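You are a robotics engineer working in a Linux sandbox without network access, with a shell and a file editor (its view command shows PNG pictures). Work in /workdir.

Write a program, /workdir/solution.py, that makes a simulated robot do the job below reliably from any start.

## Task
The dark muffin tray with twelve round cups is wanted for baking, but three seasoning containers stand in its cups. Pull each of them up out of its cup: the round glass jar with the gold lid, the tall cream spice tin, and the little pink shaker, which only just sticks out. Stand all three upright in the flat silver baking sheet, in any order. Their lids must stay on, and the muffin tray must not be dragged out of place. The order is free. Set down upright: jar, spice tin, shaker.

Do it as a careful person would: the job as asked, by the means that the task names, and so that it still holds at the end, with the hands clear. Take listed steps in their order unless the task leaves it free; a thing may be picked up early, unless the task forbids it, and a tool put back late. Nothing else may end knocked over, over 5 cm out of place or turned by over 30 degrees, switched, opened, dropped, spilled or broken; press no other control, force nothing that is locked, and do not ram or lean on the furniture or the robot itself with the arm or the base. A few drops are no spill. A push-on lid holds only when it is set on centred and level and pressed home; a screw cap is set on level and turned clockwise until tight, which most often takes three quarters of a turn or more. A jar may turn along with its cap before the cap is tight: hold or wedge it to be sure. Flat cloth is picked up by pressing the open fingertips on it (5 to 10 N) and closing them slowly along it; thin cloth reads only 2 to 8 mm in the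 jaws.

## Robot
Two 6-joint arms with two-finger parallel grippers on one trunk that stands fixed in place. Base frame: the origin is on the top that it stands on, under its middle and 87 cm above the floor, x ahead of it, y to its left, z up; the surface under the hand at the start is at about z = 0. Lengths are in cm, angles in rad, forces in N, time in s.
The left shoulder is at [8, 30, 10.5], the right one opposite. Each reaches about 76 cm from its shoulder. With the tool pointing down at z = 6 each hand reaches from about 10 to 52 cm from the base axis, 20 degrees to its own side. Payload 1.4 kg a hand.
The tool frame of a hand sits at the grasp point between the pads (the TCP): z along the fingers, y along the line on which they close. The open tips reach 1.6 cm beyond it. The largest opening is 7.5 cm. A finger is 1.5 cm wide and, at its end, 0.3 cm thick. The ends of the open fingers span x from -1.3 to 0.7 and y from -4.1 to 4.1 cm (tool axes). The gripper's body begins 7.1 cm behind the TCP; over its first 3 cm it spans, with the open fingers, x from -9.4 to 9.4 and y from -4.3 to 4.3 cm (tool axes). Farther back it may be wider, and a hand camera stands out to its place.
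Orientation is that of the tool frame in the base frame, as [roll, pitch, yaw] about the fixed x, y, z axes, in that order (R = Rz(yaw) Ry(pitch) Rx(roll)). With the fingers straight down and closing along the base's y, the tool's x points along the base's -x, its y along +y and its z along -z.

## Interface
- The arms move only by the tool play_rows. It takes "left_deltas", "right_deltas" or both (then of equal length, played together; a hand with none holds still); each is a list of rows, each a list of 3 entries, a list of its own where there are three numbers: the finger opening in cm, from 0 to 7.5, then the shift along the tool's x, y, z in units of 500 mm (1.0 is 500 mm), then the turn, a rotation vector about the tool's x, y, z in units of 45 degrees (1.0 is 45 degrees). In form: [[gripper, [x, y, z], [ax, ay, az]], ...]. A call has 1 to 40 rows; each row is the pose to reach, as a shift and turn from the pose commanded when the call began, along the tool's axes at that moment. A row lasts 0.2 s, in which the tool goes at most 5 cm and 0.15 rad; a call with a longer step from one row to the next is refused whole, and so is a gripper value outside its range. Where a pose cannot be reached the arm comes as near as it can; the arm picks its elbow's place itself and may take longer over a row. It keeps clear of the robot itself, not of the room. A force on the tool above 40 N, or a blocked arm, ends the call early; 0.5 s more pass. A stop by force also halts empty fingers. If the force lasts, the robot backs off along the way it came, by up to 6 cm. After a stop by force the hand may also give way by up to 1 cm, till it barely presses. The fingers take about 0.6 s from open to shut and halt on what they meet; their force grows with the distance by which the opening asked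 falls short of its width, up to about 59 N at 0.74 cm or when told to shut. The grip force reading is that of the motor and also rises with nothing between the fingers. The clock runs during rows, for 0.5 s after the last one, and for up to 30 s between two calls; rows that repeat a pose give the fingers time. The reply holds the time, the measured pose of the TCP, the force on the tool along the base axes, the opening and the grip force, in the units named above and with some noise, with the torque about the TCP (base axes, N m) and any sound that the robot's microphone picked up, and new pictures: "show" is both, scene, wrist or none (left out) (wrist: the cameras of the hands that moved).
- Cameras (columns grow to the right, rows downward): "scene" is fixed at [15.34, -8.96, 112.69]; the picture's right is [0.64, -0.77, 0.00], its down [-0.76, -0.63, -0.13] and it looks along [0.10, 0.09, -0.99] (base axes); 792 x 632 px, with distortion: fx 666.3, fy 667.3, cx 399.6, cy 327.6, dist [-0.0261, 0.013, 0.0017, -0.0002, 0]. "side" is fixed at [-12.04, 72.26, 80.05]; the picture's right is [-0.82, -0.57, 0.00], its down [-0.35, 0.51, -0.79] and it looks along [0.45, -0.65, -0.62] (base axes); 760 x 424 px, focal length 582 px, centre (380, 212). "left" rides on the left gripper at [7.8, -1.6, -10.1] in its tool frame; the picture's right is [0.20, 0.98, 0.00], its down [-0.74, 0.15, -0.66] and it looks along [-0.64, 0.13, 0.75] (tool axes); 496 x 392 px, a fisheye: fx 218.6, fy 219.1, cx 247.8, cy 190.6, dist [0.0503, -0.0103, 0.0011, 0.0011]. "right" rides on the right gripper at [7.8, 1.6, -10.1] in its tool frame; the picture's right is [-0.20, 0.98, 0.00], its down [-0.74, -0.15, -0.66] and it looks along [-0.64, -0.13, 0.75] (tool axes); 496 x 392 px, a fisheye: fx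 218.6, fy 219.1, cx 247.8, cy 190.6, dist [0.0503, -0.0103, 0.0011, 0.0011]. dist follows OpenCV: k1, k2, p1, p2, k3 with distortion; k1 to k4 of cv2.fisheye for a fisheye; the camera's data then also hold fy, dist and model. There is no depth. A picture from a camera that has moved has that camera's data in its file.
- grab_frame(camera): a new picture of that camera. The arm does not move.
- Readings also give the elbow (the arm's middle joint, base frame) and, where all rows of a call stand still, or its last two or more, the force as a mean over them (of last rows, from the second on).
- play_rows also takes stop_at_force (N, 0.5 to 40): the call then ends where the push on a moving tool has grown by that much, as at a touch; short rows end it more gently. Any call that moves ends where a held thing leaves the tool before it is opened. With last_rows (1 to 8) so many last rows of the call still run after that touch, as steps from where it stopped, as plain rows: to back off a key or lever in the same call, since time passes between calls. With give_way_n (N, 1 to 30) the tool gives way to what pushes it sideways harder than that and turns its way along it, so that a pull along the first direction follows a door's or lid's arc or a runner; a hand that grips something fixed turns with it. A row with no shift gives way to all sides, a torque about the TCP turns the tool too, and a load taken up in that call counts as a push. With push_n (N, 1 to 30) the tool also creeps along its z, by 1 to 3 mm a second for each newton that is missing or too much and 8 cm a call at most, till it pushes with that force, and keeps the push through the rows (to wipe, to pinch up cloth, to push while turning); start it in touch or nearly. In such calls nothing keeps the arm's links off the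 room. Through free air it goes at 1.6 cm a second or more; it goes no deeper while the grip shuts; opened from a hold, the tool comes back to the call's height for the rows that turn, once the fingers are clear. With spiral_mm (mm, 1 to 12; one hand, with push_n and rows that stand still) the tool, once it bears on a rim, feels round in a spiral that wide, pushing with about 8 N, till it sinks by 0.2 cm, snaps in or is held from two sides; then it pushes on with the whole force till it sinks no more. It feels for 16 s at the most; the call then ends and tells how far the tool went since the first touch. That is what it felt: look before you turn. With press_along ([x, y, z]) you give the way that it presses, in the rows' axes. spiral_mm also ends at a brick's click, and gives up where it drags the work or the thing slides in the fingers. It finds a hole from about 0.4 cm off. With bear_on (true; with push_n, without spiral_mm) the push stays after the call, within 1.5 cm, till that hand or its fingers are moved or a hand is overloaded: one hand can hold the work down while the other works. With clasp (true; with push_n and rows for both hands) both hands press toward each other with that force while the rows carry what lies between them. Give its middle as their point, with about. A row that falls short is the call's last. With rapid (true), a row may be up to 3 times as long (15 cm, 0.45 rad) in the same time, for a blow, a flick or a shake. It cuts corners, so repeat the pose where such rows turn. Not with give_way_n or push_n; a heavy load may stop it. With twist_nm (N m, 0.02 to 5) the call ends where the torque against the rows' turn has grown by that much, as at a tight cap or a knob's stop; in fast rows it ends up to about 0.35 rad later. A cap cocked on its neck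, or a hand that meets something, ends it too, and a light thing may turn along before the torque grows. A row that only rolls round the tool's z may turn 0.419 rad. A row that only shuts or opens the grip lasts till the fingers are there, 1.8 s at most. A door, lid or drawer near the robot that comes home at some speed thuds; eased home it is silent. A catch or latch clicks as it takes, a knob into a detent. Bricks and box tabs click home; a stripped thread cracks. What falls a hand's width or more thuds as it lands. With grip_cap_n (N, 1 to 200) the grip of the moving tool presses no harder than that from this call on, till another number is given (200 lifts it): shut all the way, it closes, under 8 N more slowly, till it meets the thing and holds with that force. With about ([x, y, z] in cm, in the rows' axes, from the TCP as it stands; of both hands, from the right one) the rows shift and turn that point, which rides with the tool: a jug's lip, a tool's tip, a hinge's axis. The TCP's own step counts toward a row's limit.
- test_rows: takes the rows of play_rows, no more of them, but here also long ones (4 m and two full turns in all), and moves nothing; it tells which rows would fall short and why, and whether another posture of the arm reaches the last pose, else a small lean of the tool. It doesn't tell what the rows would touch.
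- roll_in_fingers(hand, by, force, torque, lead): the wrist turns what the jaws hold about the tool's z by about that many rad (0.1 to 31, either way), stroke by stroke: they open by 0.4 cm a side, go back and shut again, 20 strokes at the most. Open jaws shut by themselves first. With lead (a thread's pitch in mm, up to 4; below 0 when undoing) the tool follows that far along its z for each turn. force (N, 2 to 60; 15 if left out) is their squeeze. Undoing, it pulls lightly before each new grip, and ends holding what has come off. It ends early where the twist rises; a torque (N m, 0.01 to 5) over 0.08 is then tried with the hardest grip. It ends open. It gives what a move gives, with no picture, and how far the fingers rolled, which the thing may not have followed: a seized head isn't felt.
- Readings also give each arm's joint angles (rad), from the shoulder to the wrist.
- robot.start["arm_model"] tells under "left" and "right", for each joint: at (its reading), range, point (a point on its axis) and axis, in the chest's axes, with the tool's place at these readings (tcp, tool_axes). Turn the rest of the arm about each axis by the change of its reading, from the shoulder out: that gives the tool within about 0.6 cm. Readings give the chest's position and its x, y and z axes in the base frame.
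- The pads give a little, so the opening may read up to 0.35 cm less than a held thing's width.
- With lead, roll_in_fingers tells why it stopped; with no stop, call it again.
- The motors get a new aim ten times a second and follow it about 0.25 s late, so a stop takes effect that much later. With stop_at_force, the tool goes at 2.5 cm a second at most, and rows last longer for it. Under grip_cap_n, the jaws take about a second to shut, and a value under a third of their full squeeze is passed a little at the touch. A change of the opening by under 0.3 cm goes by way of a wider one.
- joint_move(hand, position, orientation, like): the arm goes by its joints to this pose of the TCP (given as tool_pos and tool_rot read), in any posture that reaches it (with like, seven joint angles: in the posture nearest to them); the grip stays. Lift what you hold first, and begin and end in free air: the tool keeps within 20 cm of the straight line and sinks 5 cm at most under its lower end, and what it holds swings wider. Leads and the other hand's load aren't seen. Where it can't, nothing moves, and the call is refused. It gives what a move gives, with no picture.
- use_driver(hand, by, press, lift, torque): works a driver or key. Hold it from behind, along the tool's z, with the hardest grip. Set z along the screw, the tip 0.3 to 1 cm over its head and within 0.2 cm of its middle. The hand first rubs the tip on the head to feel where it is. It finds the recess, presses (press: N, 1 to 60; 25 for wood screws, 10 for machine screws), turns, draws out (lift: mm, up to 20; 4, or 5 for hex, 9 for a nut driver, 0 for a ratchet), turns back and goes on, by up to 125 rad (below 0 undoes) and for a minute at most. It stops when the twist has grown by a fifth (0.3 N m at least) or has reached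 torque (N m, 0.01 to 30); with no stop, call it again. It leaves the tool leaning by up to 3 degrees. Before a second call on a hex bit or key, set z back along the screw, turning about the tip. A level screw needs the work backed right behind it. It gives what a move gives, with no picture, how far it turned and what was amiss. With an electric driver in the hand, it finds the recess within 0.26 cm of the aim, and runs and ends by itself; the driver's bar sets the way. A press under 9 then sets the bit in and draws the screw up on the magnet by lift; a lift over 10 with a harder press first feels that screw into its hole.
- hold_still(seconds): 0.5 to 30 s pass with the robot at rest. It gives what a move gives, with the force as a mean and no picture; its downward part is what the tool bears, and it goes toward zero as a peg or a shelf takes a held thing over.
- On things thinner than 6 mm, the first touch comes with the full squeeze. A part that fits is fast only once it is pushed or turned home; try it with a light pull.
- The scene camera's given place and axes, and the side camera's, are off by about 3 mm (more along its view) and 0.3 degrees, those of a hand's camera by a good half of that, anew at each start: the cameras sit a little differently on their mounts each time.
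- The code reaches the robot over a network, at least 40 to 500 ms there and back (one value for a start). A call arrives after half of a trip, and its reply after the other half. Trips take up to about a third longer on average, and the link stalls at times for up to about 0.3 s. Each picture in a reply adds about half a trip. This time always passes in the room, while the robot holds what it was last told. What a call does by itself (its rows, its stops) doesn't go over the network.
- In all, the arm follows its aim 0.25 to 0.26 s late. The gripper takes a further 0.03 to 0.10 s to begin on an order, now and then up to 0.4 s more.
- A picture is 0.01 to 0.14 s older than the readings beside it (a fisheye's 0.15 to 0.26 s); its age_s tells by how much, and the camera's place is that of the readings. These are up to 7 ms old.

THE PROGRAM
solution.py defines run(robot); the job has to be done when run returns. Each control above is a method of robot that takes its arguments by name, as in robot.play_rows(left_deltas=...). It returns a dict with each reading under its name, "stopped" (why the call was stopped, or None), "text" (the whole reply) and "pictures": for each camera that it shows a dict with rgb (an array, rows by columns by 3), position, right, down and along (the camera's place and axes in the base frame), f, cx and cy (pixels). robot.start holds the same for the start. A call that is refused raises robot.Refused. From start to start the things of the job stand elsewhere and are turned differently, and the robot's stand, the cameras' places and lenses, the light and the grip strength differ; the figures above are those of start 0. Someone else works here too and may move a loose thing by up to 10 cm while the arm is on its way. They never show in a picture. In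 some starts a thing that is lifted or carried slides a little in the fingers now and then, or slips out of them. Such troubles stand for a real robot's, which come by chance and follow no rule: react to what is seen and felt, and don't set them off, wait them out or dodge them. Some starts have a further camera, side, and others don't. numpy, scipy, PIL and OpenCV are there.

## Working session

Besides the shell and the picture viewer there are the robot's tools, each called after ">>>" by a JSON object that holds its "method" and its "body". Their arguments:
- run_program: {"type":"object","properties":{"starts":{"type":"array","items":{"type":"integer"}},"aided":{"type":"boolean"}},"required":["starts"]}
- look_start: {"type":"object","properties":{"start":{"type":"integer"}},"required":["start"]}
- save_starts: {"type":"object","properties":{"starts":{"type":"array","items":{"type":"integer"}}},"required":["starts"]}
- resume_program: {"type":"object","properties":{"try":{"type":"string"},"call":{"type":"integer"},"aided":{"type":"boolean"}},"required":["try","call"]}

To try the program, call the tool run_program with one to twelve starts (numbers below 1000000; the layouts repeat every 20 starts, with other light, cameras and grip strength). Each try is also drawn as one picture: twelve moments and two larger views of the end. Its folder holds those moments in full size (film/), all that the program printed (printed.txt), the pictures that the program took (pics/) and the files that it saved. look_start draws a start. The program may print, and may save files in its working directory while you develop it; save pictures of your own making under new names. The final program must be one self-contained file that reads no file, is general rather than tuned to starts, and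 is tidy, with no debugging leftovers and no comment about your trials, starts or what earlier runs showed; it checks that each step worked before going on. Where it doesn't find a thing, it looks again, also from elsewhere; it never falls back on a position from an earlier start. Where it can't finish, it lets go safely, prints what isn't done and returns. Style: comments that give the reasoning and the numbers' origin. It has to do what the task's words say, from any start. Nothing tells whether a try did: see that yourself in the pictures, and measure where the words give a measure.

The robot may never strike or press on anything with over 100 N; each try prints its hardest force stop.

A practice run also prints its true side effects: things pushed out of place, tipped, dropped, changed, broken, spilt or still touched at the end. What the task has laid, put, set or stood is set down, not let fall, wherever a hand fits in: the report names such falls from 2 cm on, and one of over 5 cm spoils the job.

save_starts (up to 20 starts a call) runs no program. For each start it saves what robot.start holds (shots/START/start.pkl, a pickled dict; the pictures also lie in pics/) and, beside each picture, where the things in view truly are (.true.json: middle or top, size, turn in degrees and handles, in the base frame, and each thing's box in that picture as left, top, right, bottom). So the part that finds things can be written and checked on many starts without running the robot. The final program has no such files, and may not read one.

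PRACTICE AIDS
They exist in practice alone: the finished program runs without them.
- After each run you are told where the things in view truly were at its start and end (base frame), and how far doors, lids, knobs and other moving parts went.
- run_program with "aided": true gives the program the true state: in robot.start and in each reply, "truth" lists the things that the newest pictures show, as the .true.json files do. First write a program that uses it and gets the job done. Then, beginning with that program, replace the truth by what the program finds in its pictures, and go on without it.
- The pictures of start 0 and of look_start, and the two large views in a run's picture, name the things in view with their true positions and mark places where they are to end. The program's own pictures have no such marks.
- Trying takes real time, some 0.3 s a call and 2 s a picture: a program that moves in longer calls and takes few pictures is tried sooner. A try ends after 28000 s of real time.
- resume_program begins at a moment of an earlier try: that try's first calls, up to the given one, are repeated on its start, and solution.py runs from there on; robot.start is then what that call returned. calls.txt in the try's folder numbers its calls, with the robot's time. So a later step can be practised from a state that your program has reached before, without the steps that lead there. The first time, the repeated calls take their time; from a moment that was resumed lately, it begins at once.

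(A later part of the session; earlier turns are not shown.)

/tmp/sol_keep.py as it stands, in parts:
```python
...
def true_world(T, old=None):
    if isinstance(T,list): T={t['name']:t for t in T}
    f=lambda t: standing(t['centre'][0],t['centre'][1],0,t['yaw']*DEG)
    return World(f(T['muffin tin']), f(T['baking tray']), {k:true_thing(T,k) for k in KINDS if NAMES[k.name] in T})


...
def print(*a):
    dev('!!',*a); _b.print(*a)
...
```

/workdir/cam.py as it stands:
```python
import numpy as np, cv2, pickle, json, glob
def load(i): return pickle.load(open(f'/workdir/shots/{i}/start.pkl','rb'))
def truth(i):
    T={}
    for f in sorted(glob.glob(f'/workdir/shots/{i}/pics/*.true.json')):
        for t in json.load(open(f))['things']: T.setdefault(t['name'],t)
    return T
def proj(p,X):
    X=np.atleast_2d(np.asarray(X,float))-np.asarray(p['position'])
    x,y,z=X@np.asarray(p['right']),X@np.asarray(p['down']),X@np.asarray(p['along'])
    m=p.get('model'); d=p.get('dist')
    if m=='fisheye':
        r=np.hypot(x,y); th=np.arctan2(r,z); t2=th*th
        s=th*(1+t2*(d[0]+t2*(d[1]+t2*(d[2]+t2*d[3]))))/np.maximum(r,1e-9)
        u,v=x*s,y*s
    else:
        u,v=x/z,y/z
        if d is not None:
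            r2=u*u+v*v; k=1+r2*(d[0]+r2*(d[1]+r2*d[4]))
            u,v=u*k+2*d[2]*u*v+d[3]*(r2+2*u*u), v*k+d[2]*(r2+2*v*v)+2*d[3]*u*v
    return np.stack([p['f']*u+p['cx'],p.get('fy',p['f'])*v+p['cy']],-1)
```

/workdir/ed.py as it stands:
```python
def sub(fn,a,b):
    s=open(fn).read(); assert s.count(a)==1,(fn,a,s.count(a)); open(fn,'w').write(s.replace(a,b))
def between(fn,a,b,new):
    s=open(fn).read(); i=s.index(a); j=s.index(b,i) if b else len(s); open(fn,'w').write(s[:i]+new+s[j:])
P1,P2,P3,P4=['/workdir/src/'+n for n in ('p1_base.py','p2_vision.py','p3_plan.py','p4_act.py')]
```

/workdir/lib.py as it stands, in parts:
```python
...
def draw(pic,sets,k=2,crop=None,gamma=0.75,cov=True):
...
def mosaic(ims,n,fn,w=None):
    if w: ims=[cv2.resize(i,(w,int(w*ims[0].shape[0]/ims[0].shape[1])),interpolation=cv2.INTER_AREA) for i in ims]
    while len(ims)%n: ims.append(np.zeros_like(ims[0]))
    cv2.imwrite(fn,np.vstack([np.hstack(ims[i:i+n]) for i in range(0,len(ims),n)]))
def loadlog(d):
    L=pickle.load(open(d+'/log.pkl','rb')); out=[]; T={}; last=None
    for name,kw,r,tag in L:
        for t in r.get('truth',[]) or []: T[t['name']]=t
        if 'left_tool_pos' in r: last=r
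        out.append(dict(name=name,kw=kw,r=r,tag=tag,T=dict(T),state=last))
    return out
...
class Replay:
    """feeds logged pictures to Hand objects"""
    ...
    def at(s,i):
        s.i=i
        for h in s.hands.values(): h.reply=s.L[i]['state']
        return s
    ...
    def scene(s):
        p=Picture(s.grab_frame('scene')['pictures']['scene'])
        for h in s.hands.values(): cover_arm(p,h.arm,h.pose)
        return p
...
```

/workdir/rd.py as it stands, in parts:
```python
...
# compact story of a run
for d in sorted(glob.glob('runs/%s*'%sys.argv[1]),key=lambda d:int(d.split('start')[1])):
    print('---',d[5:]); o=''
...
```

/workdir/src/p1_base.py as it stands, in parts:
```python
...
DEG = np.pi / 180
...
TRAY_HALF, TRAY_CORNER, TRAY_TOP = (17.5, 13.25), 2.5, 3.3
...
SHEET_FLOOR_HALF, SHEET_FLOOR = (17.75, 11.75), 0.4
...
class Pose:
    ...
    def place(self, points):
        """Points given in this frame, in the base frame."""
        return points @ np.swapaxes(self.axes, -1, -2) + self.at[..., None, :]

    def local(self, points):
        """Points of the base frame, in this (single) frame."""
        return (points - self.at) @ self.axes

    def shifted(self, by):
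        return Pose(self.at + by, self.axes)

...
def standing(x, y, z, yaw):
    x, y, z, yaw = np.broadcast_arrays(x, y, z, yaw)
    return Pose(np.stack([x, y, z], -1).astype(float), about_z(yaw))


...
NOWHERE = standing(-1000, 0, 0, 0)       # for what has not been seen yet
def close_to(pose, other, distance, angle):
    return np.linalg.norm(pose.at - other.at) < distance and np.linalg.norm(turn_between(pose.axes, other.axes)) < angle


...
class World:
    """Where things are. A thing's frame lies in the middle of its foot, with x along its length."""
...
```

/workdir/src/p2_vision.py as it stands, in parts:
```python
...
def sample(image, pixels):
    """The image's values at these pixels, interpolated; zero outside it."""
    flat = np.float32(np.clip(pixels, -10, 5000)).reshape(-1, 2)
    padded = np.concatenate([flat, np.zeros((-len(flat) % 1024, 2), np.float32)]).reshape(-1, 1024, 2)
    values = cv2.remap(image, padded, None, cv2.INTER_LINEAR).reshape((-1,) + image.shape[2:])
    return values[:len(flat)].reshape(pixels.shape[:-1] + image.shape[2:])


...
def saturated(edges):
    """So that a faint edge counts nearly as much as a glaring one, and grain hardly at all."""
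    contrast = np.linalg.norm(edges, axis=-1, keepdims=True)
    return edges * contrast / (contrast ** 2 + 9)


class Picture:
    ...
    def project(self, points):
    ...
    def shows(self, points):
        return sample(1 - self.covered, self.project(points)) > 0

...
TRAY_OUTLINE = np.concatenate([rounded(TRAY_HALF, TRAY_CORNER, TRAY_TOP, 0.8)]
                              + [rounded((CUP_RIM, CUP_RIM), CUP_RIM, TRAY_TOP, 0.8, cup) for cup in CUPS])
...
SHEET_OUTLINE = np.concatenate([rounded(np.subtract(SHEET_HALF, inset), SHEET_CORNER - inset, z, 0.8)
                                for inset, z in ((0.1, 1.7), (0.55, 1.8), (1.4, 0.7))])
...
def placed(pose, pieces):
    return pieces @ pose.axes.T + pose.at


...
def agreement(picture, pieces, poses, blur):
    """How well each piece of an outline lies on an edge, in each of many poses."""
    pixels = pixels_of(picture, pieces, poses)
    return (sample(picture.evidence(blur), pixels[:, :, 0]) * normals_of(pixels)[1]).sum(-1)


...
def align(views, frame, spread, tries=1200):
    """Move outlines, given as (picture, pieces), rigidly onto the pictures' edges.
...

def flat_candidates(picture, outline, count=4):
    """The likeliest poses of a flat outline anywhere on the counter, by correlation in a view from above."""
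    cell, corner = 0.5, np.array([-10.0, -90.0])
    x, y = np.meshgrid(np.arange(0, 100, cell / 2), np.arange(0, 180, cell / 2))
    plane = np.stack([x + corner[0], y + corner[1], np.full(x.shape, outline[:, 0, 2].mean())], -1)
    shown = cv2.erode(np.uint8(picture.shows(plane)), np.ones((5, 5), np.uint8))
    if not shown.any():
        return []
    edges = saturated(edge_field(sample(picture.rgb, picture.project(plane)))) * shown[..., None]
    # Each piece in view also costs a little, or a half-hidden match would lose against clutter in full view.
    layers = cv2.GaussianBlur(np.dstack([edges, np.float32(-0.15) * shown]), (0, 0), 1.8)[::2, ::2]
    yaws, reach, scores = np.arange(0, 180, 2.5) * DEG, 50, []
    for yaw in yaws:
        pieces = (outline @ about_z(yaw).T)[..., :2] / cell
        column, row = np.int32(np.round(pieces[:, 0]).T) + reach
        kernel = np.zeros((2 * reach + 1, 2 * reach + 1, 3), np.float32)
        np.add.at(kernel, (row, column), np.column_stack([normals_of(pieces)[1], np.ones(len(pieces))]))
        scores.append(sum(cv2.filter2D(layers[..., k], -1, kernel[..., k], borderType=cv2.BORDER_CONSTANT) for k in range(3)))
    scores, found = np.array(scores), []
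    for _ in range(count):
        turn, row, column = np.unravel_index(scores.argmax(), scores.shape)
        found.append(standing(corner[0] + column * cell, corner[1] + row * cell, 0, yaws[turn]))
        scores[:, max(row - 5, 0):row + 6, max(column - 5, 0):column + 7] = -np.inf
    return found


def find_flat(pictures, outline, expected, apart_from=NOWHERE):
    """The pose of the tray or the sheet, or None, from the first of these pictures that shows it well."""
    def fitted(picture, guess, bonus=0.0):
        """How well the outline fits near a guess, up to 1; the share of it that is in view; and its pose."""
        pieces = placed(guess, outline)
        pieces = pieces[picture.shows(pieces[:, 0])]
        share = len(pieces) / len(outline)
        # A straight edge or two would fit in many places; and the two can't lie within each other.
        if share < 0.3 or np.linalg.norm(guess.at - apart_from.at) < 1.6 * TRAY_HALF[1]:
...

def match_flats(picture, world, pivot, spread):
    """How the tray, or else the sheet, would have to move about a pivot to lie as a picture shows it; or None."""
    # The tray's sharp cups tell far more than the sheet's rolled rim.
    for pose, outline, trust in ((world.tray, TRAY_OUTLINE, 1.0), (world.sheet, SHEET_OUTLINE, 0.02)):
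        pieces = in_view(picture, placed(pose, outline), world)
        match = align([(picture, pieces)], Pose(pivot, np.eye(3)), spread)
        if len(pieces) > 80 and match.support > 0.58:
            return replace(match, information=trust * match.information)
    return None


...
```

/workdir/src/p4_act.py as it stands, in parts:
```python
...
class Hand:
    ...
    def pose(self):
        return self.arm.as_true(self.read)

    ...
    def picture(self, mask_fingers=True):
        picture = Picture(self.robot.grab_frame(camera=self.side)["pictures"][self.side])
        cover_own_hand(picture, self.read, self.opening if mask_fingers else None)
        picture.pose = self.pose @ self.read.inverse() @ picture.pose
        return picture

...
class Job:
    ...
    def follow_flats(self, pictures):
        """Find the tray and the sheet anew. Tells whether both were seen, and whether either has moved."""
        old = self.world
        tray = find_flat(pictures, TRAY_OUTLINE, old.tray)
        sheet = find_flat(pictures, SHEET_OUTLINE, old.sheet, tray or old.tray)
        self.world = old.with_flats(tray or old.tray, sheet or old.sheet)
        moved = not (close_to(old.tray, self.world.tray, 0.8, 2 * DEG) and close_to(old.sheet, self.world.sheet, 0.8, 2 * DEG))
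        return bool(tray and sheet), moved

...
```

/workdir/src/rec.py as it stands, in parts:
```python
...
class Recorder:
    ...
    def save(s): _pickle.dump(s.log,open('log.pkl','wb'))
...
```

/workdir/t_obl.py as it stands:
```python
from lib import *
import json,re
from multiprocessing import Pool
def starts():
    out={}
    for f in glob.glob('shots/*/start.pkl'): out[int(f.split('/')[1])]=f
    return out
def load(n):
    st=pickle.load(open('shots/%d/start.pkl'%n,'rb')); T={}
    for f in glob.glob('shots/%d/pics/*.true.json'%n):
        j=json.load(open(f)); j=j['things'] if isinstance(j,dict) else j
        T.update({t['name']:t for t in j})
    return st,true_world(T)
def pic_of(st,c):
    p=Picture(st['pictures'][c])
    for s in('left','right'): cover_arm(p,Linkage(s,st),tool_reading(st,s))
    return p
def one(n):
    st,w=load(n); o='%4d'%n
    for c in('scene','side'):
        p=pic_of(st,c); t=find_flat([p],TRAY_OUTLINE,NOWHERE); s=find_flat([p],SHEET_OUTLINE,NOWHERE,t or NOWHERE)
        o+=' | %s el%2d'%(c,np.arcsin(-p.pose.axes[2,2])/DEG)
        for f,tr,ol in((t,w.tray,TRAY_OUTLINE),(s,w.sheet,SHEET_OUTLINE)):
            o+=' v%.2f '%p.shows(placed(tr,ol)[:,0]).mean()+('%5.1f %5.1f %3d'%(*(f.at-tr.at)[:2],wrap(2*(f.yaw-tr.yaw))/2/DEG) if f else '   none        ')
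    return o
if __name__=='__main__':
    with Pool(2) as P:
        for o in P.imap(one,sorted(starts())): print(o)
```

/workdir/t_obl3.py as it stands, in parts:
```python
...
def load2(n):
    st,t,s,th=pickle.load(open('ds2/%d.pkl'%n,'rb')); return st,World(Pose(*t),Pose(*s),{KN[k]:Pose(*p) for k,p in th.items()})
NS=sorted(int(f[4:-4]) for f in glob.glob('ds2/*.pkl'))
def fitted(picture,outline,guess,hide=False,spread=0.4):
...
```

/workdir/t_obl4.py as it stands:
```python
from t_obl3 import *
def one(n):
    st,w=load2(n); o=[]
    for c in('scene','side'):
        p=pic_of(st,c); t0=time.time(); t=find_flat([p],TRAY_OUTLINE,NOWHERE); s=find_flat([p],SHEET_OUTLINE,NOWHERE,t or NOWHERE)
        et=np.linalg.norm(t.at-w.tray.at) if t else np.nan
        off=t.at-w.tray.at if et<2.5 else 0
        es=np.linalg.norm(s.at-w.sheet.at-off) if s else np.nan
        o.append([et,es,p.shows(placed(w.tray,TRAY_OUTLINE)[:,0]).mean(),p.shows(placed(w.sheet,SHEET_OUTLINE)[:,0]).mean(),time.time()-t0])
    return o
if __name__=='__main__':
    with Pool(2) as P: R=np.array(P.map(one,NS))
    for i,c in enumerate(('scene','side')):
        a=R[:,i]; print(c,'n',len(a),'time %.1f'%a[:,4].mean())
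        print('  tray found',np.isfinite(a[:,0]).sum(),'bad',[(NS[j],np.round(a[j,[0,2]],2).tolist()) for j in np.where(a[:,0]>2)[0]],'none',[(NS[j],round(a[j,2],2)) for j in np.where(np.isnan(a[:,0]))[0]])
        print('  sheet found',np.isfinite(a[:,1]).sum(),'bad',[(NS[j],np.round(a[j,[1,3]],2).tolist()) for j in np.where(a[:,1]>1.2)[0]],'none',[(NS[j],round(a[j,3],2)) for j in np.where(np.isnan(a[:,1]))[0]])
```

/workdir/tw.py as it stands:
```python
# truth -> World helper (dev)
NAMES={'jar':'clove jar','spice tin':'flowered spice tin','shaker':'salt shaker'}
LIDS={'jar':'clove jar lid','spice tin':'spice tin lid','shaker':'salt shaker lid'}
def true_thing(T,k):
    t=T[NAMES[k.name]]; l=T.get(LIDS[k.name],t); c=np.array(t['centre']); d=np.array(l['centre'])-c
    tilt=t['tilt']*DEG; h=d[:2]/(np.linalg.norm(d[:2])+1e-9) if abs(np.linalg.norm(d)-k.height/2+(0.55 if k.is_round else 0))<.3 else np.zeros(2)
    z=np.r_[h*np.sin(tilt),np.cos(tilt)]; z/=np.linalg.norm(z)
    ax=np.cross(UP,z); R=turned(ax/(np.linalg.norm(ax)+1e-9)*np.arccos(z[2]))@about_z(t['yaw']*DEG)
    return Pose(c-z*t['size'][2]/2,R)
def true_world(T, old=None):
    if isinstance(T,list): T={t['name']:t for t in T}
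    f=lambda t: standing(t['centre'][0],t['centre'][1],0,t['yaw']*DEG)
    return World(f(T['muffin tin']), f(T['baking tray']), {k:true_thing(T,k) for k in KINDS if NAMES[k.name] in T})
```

```bash
cd /workdir; export OMP_NUM_THREADS=1; cat > /tmp/v1.py <<'EOF'
import sys; sys.path.insert(0,'/workdir')
from t_obl3 import *
ims=[]
for n,c in ((2,'side'),(130,'scene'),(170,'scene'),(22,'side')):
    st,w=load2(n); p=pic_of(st,c); t=find_flat([p],TRAY_OUTLINE,NOWHERE); s=find_flat([p],SHEET_OUTLINE,NOWHERE,t or NOWHERE)
    print(n,c,'true',fitted(p,SHEET_OUTLINE,w.sheet)[:2],'found',s and fitted(p,SHEET_OUTLINE,s)[:2],[np.round(fitted(p,SHEET_OUTLINE,g)[:2]+(np.linalg.norm(g.at-w.sheet.at),),2) for g in flat_candidates(p,SHEET_OUTLINE)])
    im=draw(p,[(placed(s,SHEET_OUTLINE),(0,0,255))] if s else [],k=1); ims.append(cv2.resize(im,(760,int(760*im.shape[0]/im.shape[1]))))
H=max(i.shape[0] for i in ims); ims=[np.pad(i,((0,H-i.shape[0]),(0,0),(0,0))) for i in ims]
mosaic(ims,2,'v/o1.png')
EOF
python3 /tmp/v1.py
```

```text
2 side true (np.float64(0.8997200357592103), np.float64(0.35853131749460043)) found (np.float64(0.6692855630592462), np.float64(0.4557235421166307)) [array([ 0.6 ,  0.9 , 41.75]), array([ 0.62,  0.52, 73.96]), array([ 0.61,  0.51, 76.38]), array([ 0.68,  0.44, 58.92])]
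130 scene true (np.float64(0.6725485804658021), np.float64(0.6285097192224622)) found None [array([0.68, 0.65, 1.13]), array([ 0.4 ,  0.95, 44.92]), array([ 0.32,  0.89, 41.56]), array([0.49, 0.59, 2.31])]
170 scene true (np.float64(0.754192258370374), np.float64(0.6025917926565875)) found None [array([ 0.51,  0.98, 44.53]), array([ 0.55,  0.86, 86.24]), array([ 0.6 ,  0.92, 45.19]), array([ 0.61,  1.  , 68.48])]
22 side true (np.float64(0.6820710215692465), np.float64(0.8185745140388769)) found (np.float64(0.7178291236987533), np.float64(0.8466522678185745)) [array([0.72, 0.84, 2.79]), array([0.6 , 0.86, 5.06]), array([0.68, 0.82, 3.28]), array([ 0.56,  0.92, 41.58])]
```

View /workdir/v/o1.png

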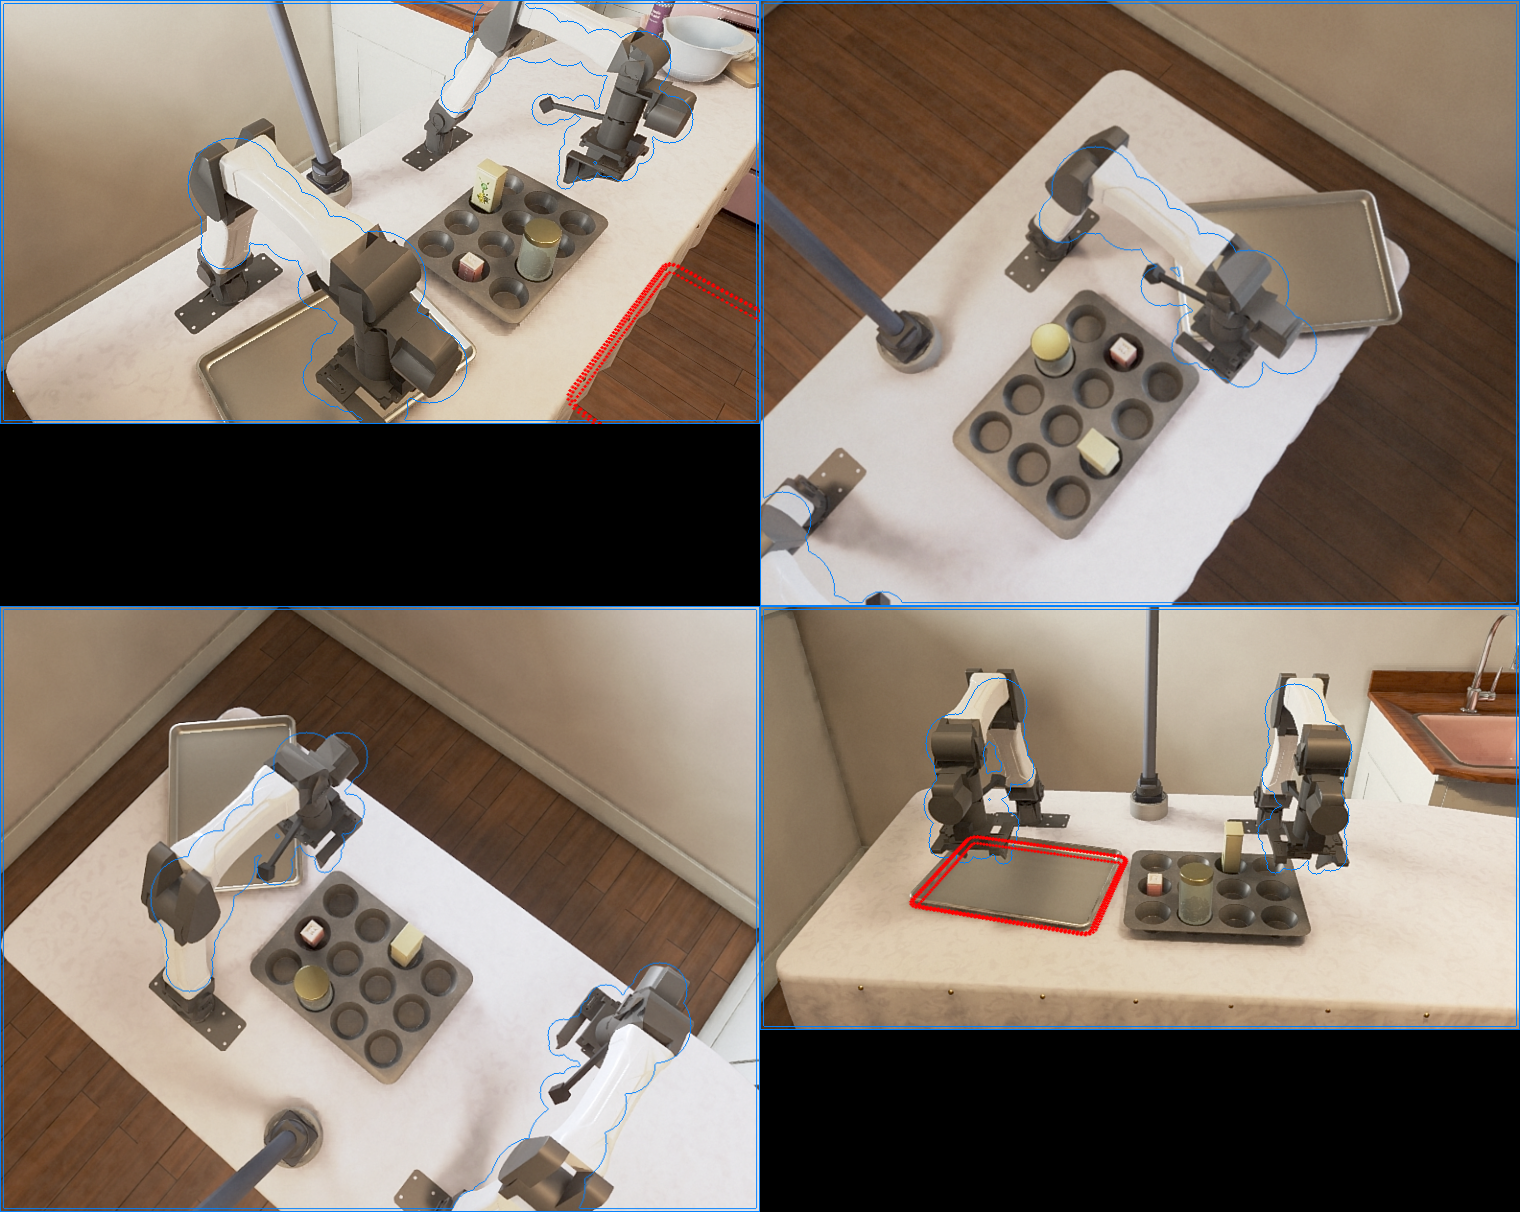

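```bash
cd /workdir; export OMP_NUM_THREADS=1; cat > t_obl5.py <<'EOF'
from t_obl3 import *
G=np.array([(u,v,SHEET_FLOOR) for u in np.linspace(-16,16,12) for v in np.linspace(-10,10,8)])
def feat(p,pose):
    P=pose.place(G); P=P[p.shows(P)]
    if len(P)<5: return [np.nan]*7
    t=sample(p.tint,p.project(P)); e=np.linalg.norm(sample(saturated(p.edges),p.project(P)),axis=1)
    return [*np.median(t,0),*(np.percentile(t,85,0)-np.percentile(t,15,0)),e.mean()]
def one(n):
    st,w=load2(n); o=[]
    for ci,c in enumerate(('scene','side')):
        p=pic_of(st,c)
        for g in [w.sheet]+[g for g in flat_candidates(p,SHEET_OUTLINE,6) if np.linalg.norm(g.at-w.tray.at)>21 and np.linalg.norm(g.at-w.sheet.at)>8]:
            f,s,q=fitted(p,SHEET_OUTLINE,g)
            if s>=0.3: o.append([n,ci,g is w.sheet,f,s,*feat(p,q)])
    return o
if __name__=='__main__':
    with Pool(2) as P: R=np.array(sum(P.map(one,NS),[]),float)
    np.save('/tmp/obl5.npy',R); np.set_printoptions(suppress=True,precision=2,linewidth=200)
    print('fit share light warm green dlight dwarm dgreen edges')
    for ci in (0,1):
        for name,m in(('true',R[:,2]==1),('false>0.5',(R[:,2]==0)&(R[:,3]>0.5))):
            a=R[m&(R[:,1]==ci),3:]; print(ci,name,len(a)); print(np.nanpercentile(a,(0,2,10,50,90,98,100),0))
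    a=R[(R[:,2]==0)]; print(a[np.argsort(-a[:,3])[:25]])
EOF
time python3 t_obl5.py
```

```text
fit share light warm green dlight dwarm dgreen edges
0 true 96
[[ 0.65  0.5  -1.01  0.06  0.02  0.13  0.04  0.02  0.04]
 [ 0.67  0.54 -0.93  0.13  0.03  0.16  0.05  0.02  0.05]
 [ 0.76  0.57 -0.86  0.25  0.03  0.23  0.06  0.02  0.07]
 [ 0.84  0.73 -0.63  0.33  0.05  0.49  0.11  0.06  0.12]
 [ 0.91  0.93 -0.23  0.38  0.07  0.9   0.37  0.08  0.18]
 [ 0.93  1.   -0.03  0.44  0.1   1.    0.4   0.09  0.22]
 [ 0.94  1.   -0.01  0.45  0.11  1.03  0.46  0.12  0.29]]
0 false>0.5 36
[[ 0.5   0.42 -1.74  0.27 -0.12  0.15  0.04  0.02  0.06]
 [ 0.5   0.46 -1.72  0.29 -0.11  0.15  0.04  0.02  0.08]
 [ 0.51  0.52 -1.61  0.34 -0.1   0.19  0.06  0.03  0.11]
 [ 0.54  0.65 -1.22  0.58 -0.07  0.28  0.24  0.06  0.21]
 [ 0.61  1.   -0.6   0.82  0.05  0.89  0.35  0.09  0.32]
 [ 0.64  1.   -0.39  0.9   0.07  1.12  0.53  0.11  0.34]
 [ 0.68  1.   -0.38  0.92  0.07  1.43  0.84  0.12  0.35]]
1 true 90
[[ 0.6   0.33 -0.8  -0.11  0.01  0.06  0.02  0.01  0.02]
 [ 0.65  0.34 -0.77 -0.04  0.01  0.06  0.03  0.01  0.03]
 [ 0.7   0.5  -0.73  0.09  0.02  0.08  0.04  0.02  0.04]
 [ 0.82  0.75 -0.5   0.29  0.05  0.22  0.14  0.03  0.08]
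 [ 0.9   0.91  0.01  0.38  0.12  0.54  0.33  0.12  0.15]
 [ 0.94  1.    0.05  0.42  0.14  0.66  0.37  0.14  0.2 ]
 [ 0.96  1.    0.07  0.5   0.14  1.    0.39  0.15  0.23]]
1 false>0.5 47
[[ 0.5   0.3  -1.89 -0.1  -0.13  0.05  0.04  0.01  0.01]
 [ 0.5   0.3  -1.82 -0.03 -0.13  0.05  0.05  0.01  0.03]
 [ 0.51  0.35 -1.55 -0.   -0.12  0.09  0.06  0.02  0.09]
 [ 0.58  0.45 -0.66  0.26 -0.03  0.2   0.14  0.04  0.22]
 [ 0.67  0.7  -0.03  0.96  0.04  0.79  0.52  0.11  0.4 ]
 [ 0.7   0.84  0.03  1.14  0.08  1.43  0.8   0.17  0.46]
 [ 0.83  1.    0.04  1.15  0.1   1.44  0.8   0.26  0.54]]
[[113.     1.     0.     0.83   0.3   -1.48   1.15  -0.05   0.1    0.11   0.04   0.23]
 [  2.     1.     0.     0.68   0.44  -1.39   0.93  -0.13   0.13   0.09   0.03   0.36]
 [108.     0.     0.     0.68   0.52  -0.61   0.34   0.04   0.47   0.09   0.07   0.16]
 [ 44.     1.     0.     0.68   0.61   0.04   0.06   0.05   0.14   0.16   0.12   0.01]
 [108.     1.     0.     0.68   0.35  -0.07   0.07  -0.03   0.16   0.13   0.02   0.08]
 [116.     1.     0.     0.67   0.4   -0.71   0.31   0.02   0.09   0.07   0.03   0.18]
 [160.     1.     0.     0.67   0.39  -0.87   0.26  -0.03   1.33   0.4    0.05   0.34]
 [108.     1.     0.     0.66   0.35  -0.07   0.08  -0.03   0.15   0.13   0.02   0.09]
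 [164.     1.     0.     0.65   0.42  -0.1    0.07  -0.02   0.09   0.13   0.04   0.1 ]
 [  0.     1.     0.     0.65   0.3     nan    nan    nan    nan    nan    nan    nan]
 [104.     1.     0.     0.65   0.35  -0.11   0.04  -0.04   0.09   0.07   0.03   0.11]
 [113.     1.     0.     0.64   0.32  -1.47   1.14  -0.05   0.15   0.1    0.05   0.19]
 [  2.     1.     0.     0.64   0.44  -1.58   0.96  -0.12   0.67   0.64   0.26   0.54]
 [104.     1.     0.     0.63   0.35  -0.11   0.04  -0.05   0.09   0.07   0.03   0.11]
 [163.     1.     0.     0.62   0.55  -1.89   0.95  -0.04   0.83   0.65   0.05   0.35]
 [170.     0.     0.     0.62   0.9   -1.44   0.73  -0.1    0.28   0.24   0.06   0.33]
 [  2.     1.     0.     0.62   0.52  -1.49   0.94  -0.12   0.22   0.13   0.05   0.42]
 [113.     1.     0.     0.62   0.35  -1.49   1.13  -0.05   0.11   0.1    0.04   0.21]
 [170.     0.     0.     0.61   1.    -1.57   0.74  -0.09   0.26   0.29   0.07   0.35]
 [149.     0.     0.     0.61   0.42  -0.7    0.44   0.07   0.59   0.04   0.07   0.14]
 [  2.     1.     0.     0.61   0.51  -1.52   0.97  -0.12   0.25   0.19   0.06   0.46]
 [135.     1.     0.     0.61   0.35  -0.16   0.14   0.05   0.36   0.25   0.03   0.23]
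 [137.     0.     0.     0.6    0.56  -0.39   0.35   0.07   0.91   0.38   0.07   0.31]
 [169.     1.     0.     0.6    0.54  -0.05   0.17   0.1    0.23   0.27   0.08   0.05]
 [  7.     0.     0.     0.6    0.59  -0.8    0.35   0.04   0.24   0.08   0.02   0.06]]
real	2m3.712s
user	4m0.873s
sys	0m1.801s
```

```bash
cd /workdir; export OMP_NUM_THREADS=1; cat > /tmp/e2.py <<'EOF'
import sys; sys.path.insert(0,'/workdir')
from ed import *
between(P2,'def find_flat(pictures','def match_flats','''def fit_flat(picture, outline, guesses):
    """The best pose of a flat outline near these guesses, how well it fits (up to 1), and the share of it in view."""
    fits = []
    for guess in guesses:
        pieces = placed(guess, outline)
        pieces = pieces[picture.shows(pieces[:, 0])]
        if len(pieces) < 0.3 * len(outline):       # a straight edge or two would fit in many places
            fits.append((guess, 0.0, 0.0))
        else:
            motion = align([(picture, pieces)], guess, (0.4, 0.4, 0, 0, 0, 0.015), 300).motion
            fits.append((motion @ guess, agreement(picture, pieces, motion[None], 0.6).mean(), len(pieces) / len(outline)))
    _, fit, share = map(np.array, zip(*fits, strict=True))
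    fit[0] += 0.03       # in doubt, the first guess stands
    # Of those that fit about as well as any, the one with most in view.
    pose, fit, share = fits[np.argmax((fit - 0.7 * fit.max()) * share)]
    # The tray and the sheet look the same when turned half round.
    return pose @ standing(0, 0, 0, np.pi * (pose.axes[:, 0] @ guesses[0].axes[:, 0] < 0)), fit, share


def find_tray(picture, world):
    """The tray's pose, or None."""
    pose, fit, share = fit_flat(picture, TRAY_OUTLINE, [world.tray] + flat_candidates(picture, TRAY_OUTLINE, 4))
    # A true match reaches 0.75 to 0.95, but only 0.45 where it is seen aslant. Against itself, one row of cups
    # out, the tray reaches 0.65, and it takes most of it in view to be sure that the true match beats that.
    return pose if fit > np.interp(share, (0.5, 0.8), (0.68, 0.42)) else None


def find_sheet(picture, world):
    """The sheet's pose, or None."""
    def could_be(pose):
        """It lies beside the tray, and it is grey, unlike the floorboards that make straight lines too."""
        floor = pose.place(np.array(list(itertools.product(range(-16, 17, 4), range(-10, 11, 4), [SHEET_FLOOR]))))
        _, warmth, green = sample(picture.tint, picture.project(floor)).T
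        brown = picture.shows(floor) & ((warmth > 0.65) | (green < -0.02))
        return np.linalg.norm(pose.at - world.tray.at) > 1.6 * TRAY_HALF[1] and 2 * brown.sum() <= picture.shows(floor).sum()

    guesses = [pose for pose in flat_candidates(picture, SHEET_OUTLINE, 12) if could_be(pose)]
    near = fit_flat(picture, SHEET_OUTLINE, [world.sheet] + guesses[:4])[0]
    # Seen aslant, the foot or the shadow of its wall may have passed for its rim.
    guesses = [near @ standing(u, v, 0, 0) for u in (0, -1.7, 1.7) for v in (0, -1.7, 1.7)]
    pose, fit, _ = fit_flat(picture, SHEET_OUTLINE, guesses)
    return pose if fit > 0.68 else None       # the sheet gives 0.7 to 0.95, and two of its sides alone up to 0.65


''')
sub(P2,'def flat_candidates(picture, outline, count=4):','def flat_candidates(picture, outline, count):')
sub(P2,'zip(*fits, strict=True)','zip(*fits)')
sub(P2,'''    _, fit, share = map(np.array, zip(*fits))
''','''    fit, share = np.array([each[1:] for each in fits]).T
''')
sub(P4,'''        tray = find_flat(pictures, TRAY_OUTLINE, old.tray)
        sheet = find_flat(pictures, SHEET_OUTLINE, old.sheet, tray or old.tray)
''','''        tray = next(filter(None, (find_tray(picture, old) for picture in pictures)), None)
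        sheet = next(filter(None, (find_sheet(picture, replace(old, tray=tray or old.tray)) for picture in pictures)), None)
''')
EOF
python3 /tmp/e2.py; grep -n "find_flat" *.py src/*.py | grep -v "^solution" | cut -c1-120
cat >> lib.py <<'EOF'
def find_flat(pictures,outline,expected,apart_from=NOWHERE):
    for p in pictures:
        r=find_tray(p,World(expected,NOWHERE)) if outline is TRAY_OUTLINE else find_sheet(p,World(apart_from,expected))
        if r: return r
EOF
sed -i 's/flat_candidates(p,SHEET_OUTLINE)/flat_candidates(p,SHEET_OUTLINE,4)/' t_obl3.py
time python3 t_obl4.py 2>&1 | sed 's/np.float64//g'
```

```text
lib.py:47:    tw=true_world(T); tr=find_flat([pic],TRAY_OUTLINE,tw.tray); M=tr@tw.tray.inverse()
t_39.py:3:tray=find_flat([p],TRAY_OUTLINE); sheet=find_flat([p],SHEET_OUTLINE,None,tray); w=World(tray,sheet); off=tray.
t_obl.py:21:        p=pic_of(st,c); t=find_flat([p],TRAY_OUTLINE,NOWHERE); s=find_flat([p],SHEET_OUTLINE,NOWHERE,t or NO
t_obl4.py:5:        p=pic_of(st,c); t0=time.time(); t=find_flat([p],TRAY_OUTLINE,NOWHERE); s=find_flat([p],SHEET_OUTLINE
t_pre.py:13:                tr=find_flat([sc],TRAY_OUTLINE,tw.tray); w=World(tr,find_flat([sc],SHEET_OUTLINE,None,tr))
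t_sc.py:10:        tr=find_flat([pic],TRAY_OUTLINE); sh=find_flat([pic],SHEET_OUTLINE,None,tr); w=World(tr,sh)
scene n 96 time 2.6
  tray found 96 bad [] none []
  sheet found 96 bad [(161, [1.22, 0.67])] none []
side n 96 time 2.4
  tray found 91 bad [] none [(24, (0.26)), (100, (0.64)), (106, (0.31)), (161, (0.19)), (1141, (0.46))]
  sheet found 86 bad [(22, [2.76, 0.82]), (136, [1.24, 0.85]), (138, [2.41, 0.71]), (150, [2.35, 0.67]), (155, [1.76, 0.55]), (1007, [1.63, 0.58]), (1011, [2.38, 0.61])] none [(4, (0.77)), (15, (0.84)), (19, (0.28)), (107, (0.27)), (132, (0.62)), (134, (0.28)), (135, (0.29)), (154, (0.29)), (167, (0.26)), (1012, (0.76))]
real	4m9.400s
user	8m5.219s
sys	0m3.347s
```

```bash
cd /workdir; export OMP_NUM_THREADS=1; cat > t_fl.py <<'EOF'
from lib import *
from multiprocessing import Pool
def one(d):
    L=loadlog(d); R=Replay(L); w=World(NOWHERE,NOWHERE); o=[]; n=0; none=[0,0]
    for i,e in enumerate(L):
        if i and 'scene' not in e['r'].get('pictures',{}): continue
        p=R.at(i).scene(); tw=true_world(e['T']); n+=1
        t=find_tray(p,w); s=find_sheet(p,replace(w,tray=t or w.tray)); new=World(t or w.tray,s or w.sheet)
        none[0]+=not t; none[1]+=not s
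        moved=not(close_to(w.tray,new.tray,0.8,2*DEG) and close_to(w.sheet,new.sheet,0.8,2*DEG))
        et=np.linalg.norm(new.tray.at-tw.tray.at); es=np.linalg.norm(new.sheet.at-tw.sheet.at-(new.tray.at-tw.tray.at))
        if (i and moved) or et>2 or es>1.0: o.append('%d %s%s et %.1f es %.1f'%(i,e['tag'],' MOVED'*(moved and i>0),et,es))
        w=new
    return d,n,none,o
if __name__=='__main__':
    ds=[d for a in sys.argv[1:] for d in sorted(glob.glob('runs/%s*'%a)) if os.path.exists(d+'/log.pkl')]
    with Pool(2) as P:
        for r in P.imap(one,ds): print(*r,flush=True)
EOF
time python3 t_fl.py 032 030
```

```text
runs/032_start160 11 [0, 0] []
runs/032_start161 16 [3, 0] ['0 start et 0.7 es 1.2', '3 survey MOVED et 0.8 es 2.4', '13 survey MOVED et 0.8 es 2.1', '32 pre et 0.6 es 2.0', '53 carry MOVED et 0.9 es 1.3', '67 survey MOVED et 0.9 es 2.3', '74 pre MOVED et 0.9 es 2.1', '76 survey et 0.8 es 2.3', '83 pre et 0.8 es 2.1', '102 carry et 0.8 es 2.0', '114 survey et 0.8 es 2.4', '118 pre MOVED et 0.8 es 0.7', '120 survey MOVED et 0.8 es 1.8', '124 pre MOVED et 0.8 es 0.7', '137 carry et 0.9 es 1.3', '148 survey MOVED et 0.9 es 1.8']
runs/032_start162 14 [0, 0] []
runs/032_start163 11 [0, 0] []
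runs/032_start164 11 [0, 0] []
runs/032_start165 11 [0, 0] []
runs/032_start166 11 [0, 0] []
runs/032_start167 11 [0, 0] []
runs/032_start168 13 [0, 0] []
runs/032_start169 11 [0, 0] []
runs/032_start170 11 [0, 0] []
runs/032_start171 11 [0, 0] []
runs/030_start1 14 [0, 0] []
runs/030_start102 11 [0, 0] []
runs/030_start110 11 [0, 0] []
runs/030_start134 14 [0, 0] []
runs/030_start140 11 [0, 0] []
runs/030_start146 11 [0, 0] []
runs/030_start153 14 [0, 0] []
runs/030_start24 11 [0, 0] []
runs/030_start39 11 [0, 0] []
runs/030_start4 11 [0, 0] []
real	5m39.885s
user	11m0.248s
sys	0m4.268s
```

```bash
cd /workdir; export OMP_NUM_THREADS=1; cat > /tmp/v2.py <<'EOF'
import sys; sys.path.insert(0,'/workdir')
from lib import *
L=loadlog('runs/032_start161'); R=Replay(L); ims=[]
for i,e in enumerate(L):
    if i and 'scene' not in e['r'].get('pictures',{}): continue
    p=R.at(i).scene(); tw=true_world(e['T'])
    if i==0: off=find_tray(p,tw).at-tw.tray.at; print(off)
    w=World(tw.tray.shifted(off),tw.sheet.shifted(off))
    a,fa,sa=fit_flat(p,SHEET_OUTLINE,[w.sheet]); s=find_sheet(p,w); b,fb,sb=fit_flat(p,SHEET_OUTLINE,[s or w.sheet])
    print(i,e['tag'],'true %.2f %.2f'%(fa,sa),np.round(w.sheet.local(a.at)[:2],1),'chosen',bool(s),'%.2f %.2f'%(fb,sb),np.round(w.sheet.local(b.at)[:2],1),'tray',np.round(fit_flat(p,TRAY_OUTLINE,[w.tray])[1:],2))
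    if i in(0,3,53,118): ims.append(draw(p,[(placed(b,SHEET_OUTLINE),(0,0,255))],k=1))
mosaic(ims,2,'v/o2.png')
EOF
python3 /tmp/v2.py
```

```text
[ 0.2008503  -0.64798561  0.        ]
0 start true 0.80 0.63 [-0.6  0.3] chosen True 0.78 0.66 [-0.6  0.3] tray [0.63 0.96]
3 survey true 0.00 0.00 [0. 0.] chosen True 0.81 0.34 [-2.3 -0.5] tray [0. 0.]
13 survey true 0.73 0.88 [-0.6  0.3] chosen True 0.73 0.89 [-0.6  0.3] tray [0.63 0.54]
32 pre true 0.72 1.00 [-0.6  0.2] chosen True 0.71 1.00 [-0.6  0.2] tray [0.78 0.43]
53 carry true 0.85 0.62 [-0.5  0.3] chosen True 0.83 0.64 [-1.2  0.2] tray [0.63 0.59]
67 survey true 0.83 0.30 [-1.1 -0.5] chosen True 0.83 0.36 [-2.3 -0.5] tray [0.74 0.32]
74 pre true 0.74 0.81 [-0.6  0.3] chosen True 0.73 0.82 [-0.6  0.3] tray [0. 0.]
76 survey true 0.00 0.00 [0. 0.] chosen True 0.84 0.35 [-2.3 -0.5] tray [0.73 0.34]
83 pre true 0.72 0.95 [-0.6  0.3] chosen True 0.75 0.95 [-2.   0.2] tray [0.64 0.43]
102 carry true 0.80 0.76 [-0.6  0.3] chosen True 0.79 0.77 [-0.6  0.3] tray [0.85 0.66]
114 survey true 0.84 0.30 [-1.1 -0.5] chosen True 0.85 0.36 [-2.3 -0.5] tray [0.75 0.32]
118 pre true 0.75 1.00 [-0.6  0.2] chosen True 0.74 1.00 [-0.6  0.3] tray [0.84 0.54]
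120 survey true 0.84 0.30 [-1.1 -0.5] chosen True 0.85 0.35 [-2.3 -0.5] tray [0.75 0.33]
124 pre true 0.71 1.00 [-0.6  0.3] chosen True 0.71 1.00 [-0.6  0.3] tray [0.83 0.43]
137 carry true 0.79 0.68 [-0.5  0.3] chosen True 0.77 0.70 [-1.2  0.3] tray [0.6  0.68]
148 survey true 0.84 0.30 [-1.1 -0.5] chosen True 0.84 0.36 [-2.3 -0.5] tray [0.74 0.33]
```

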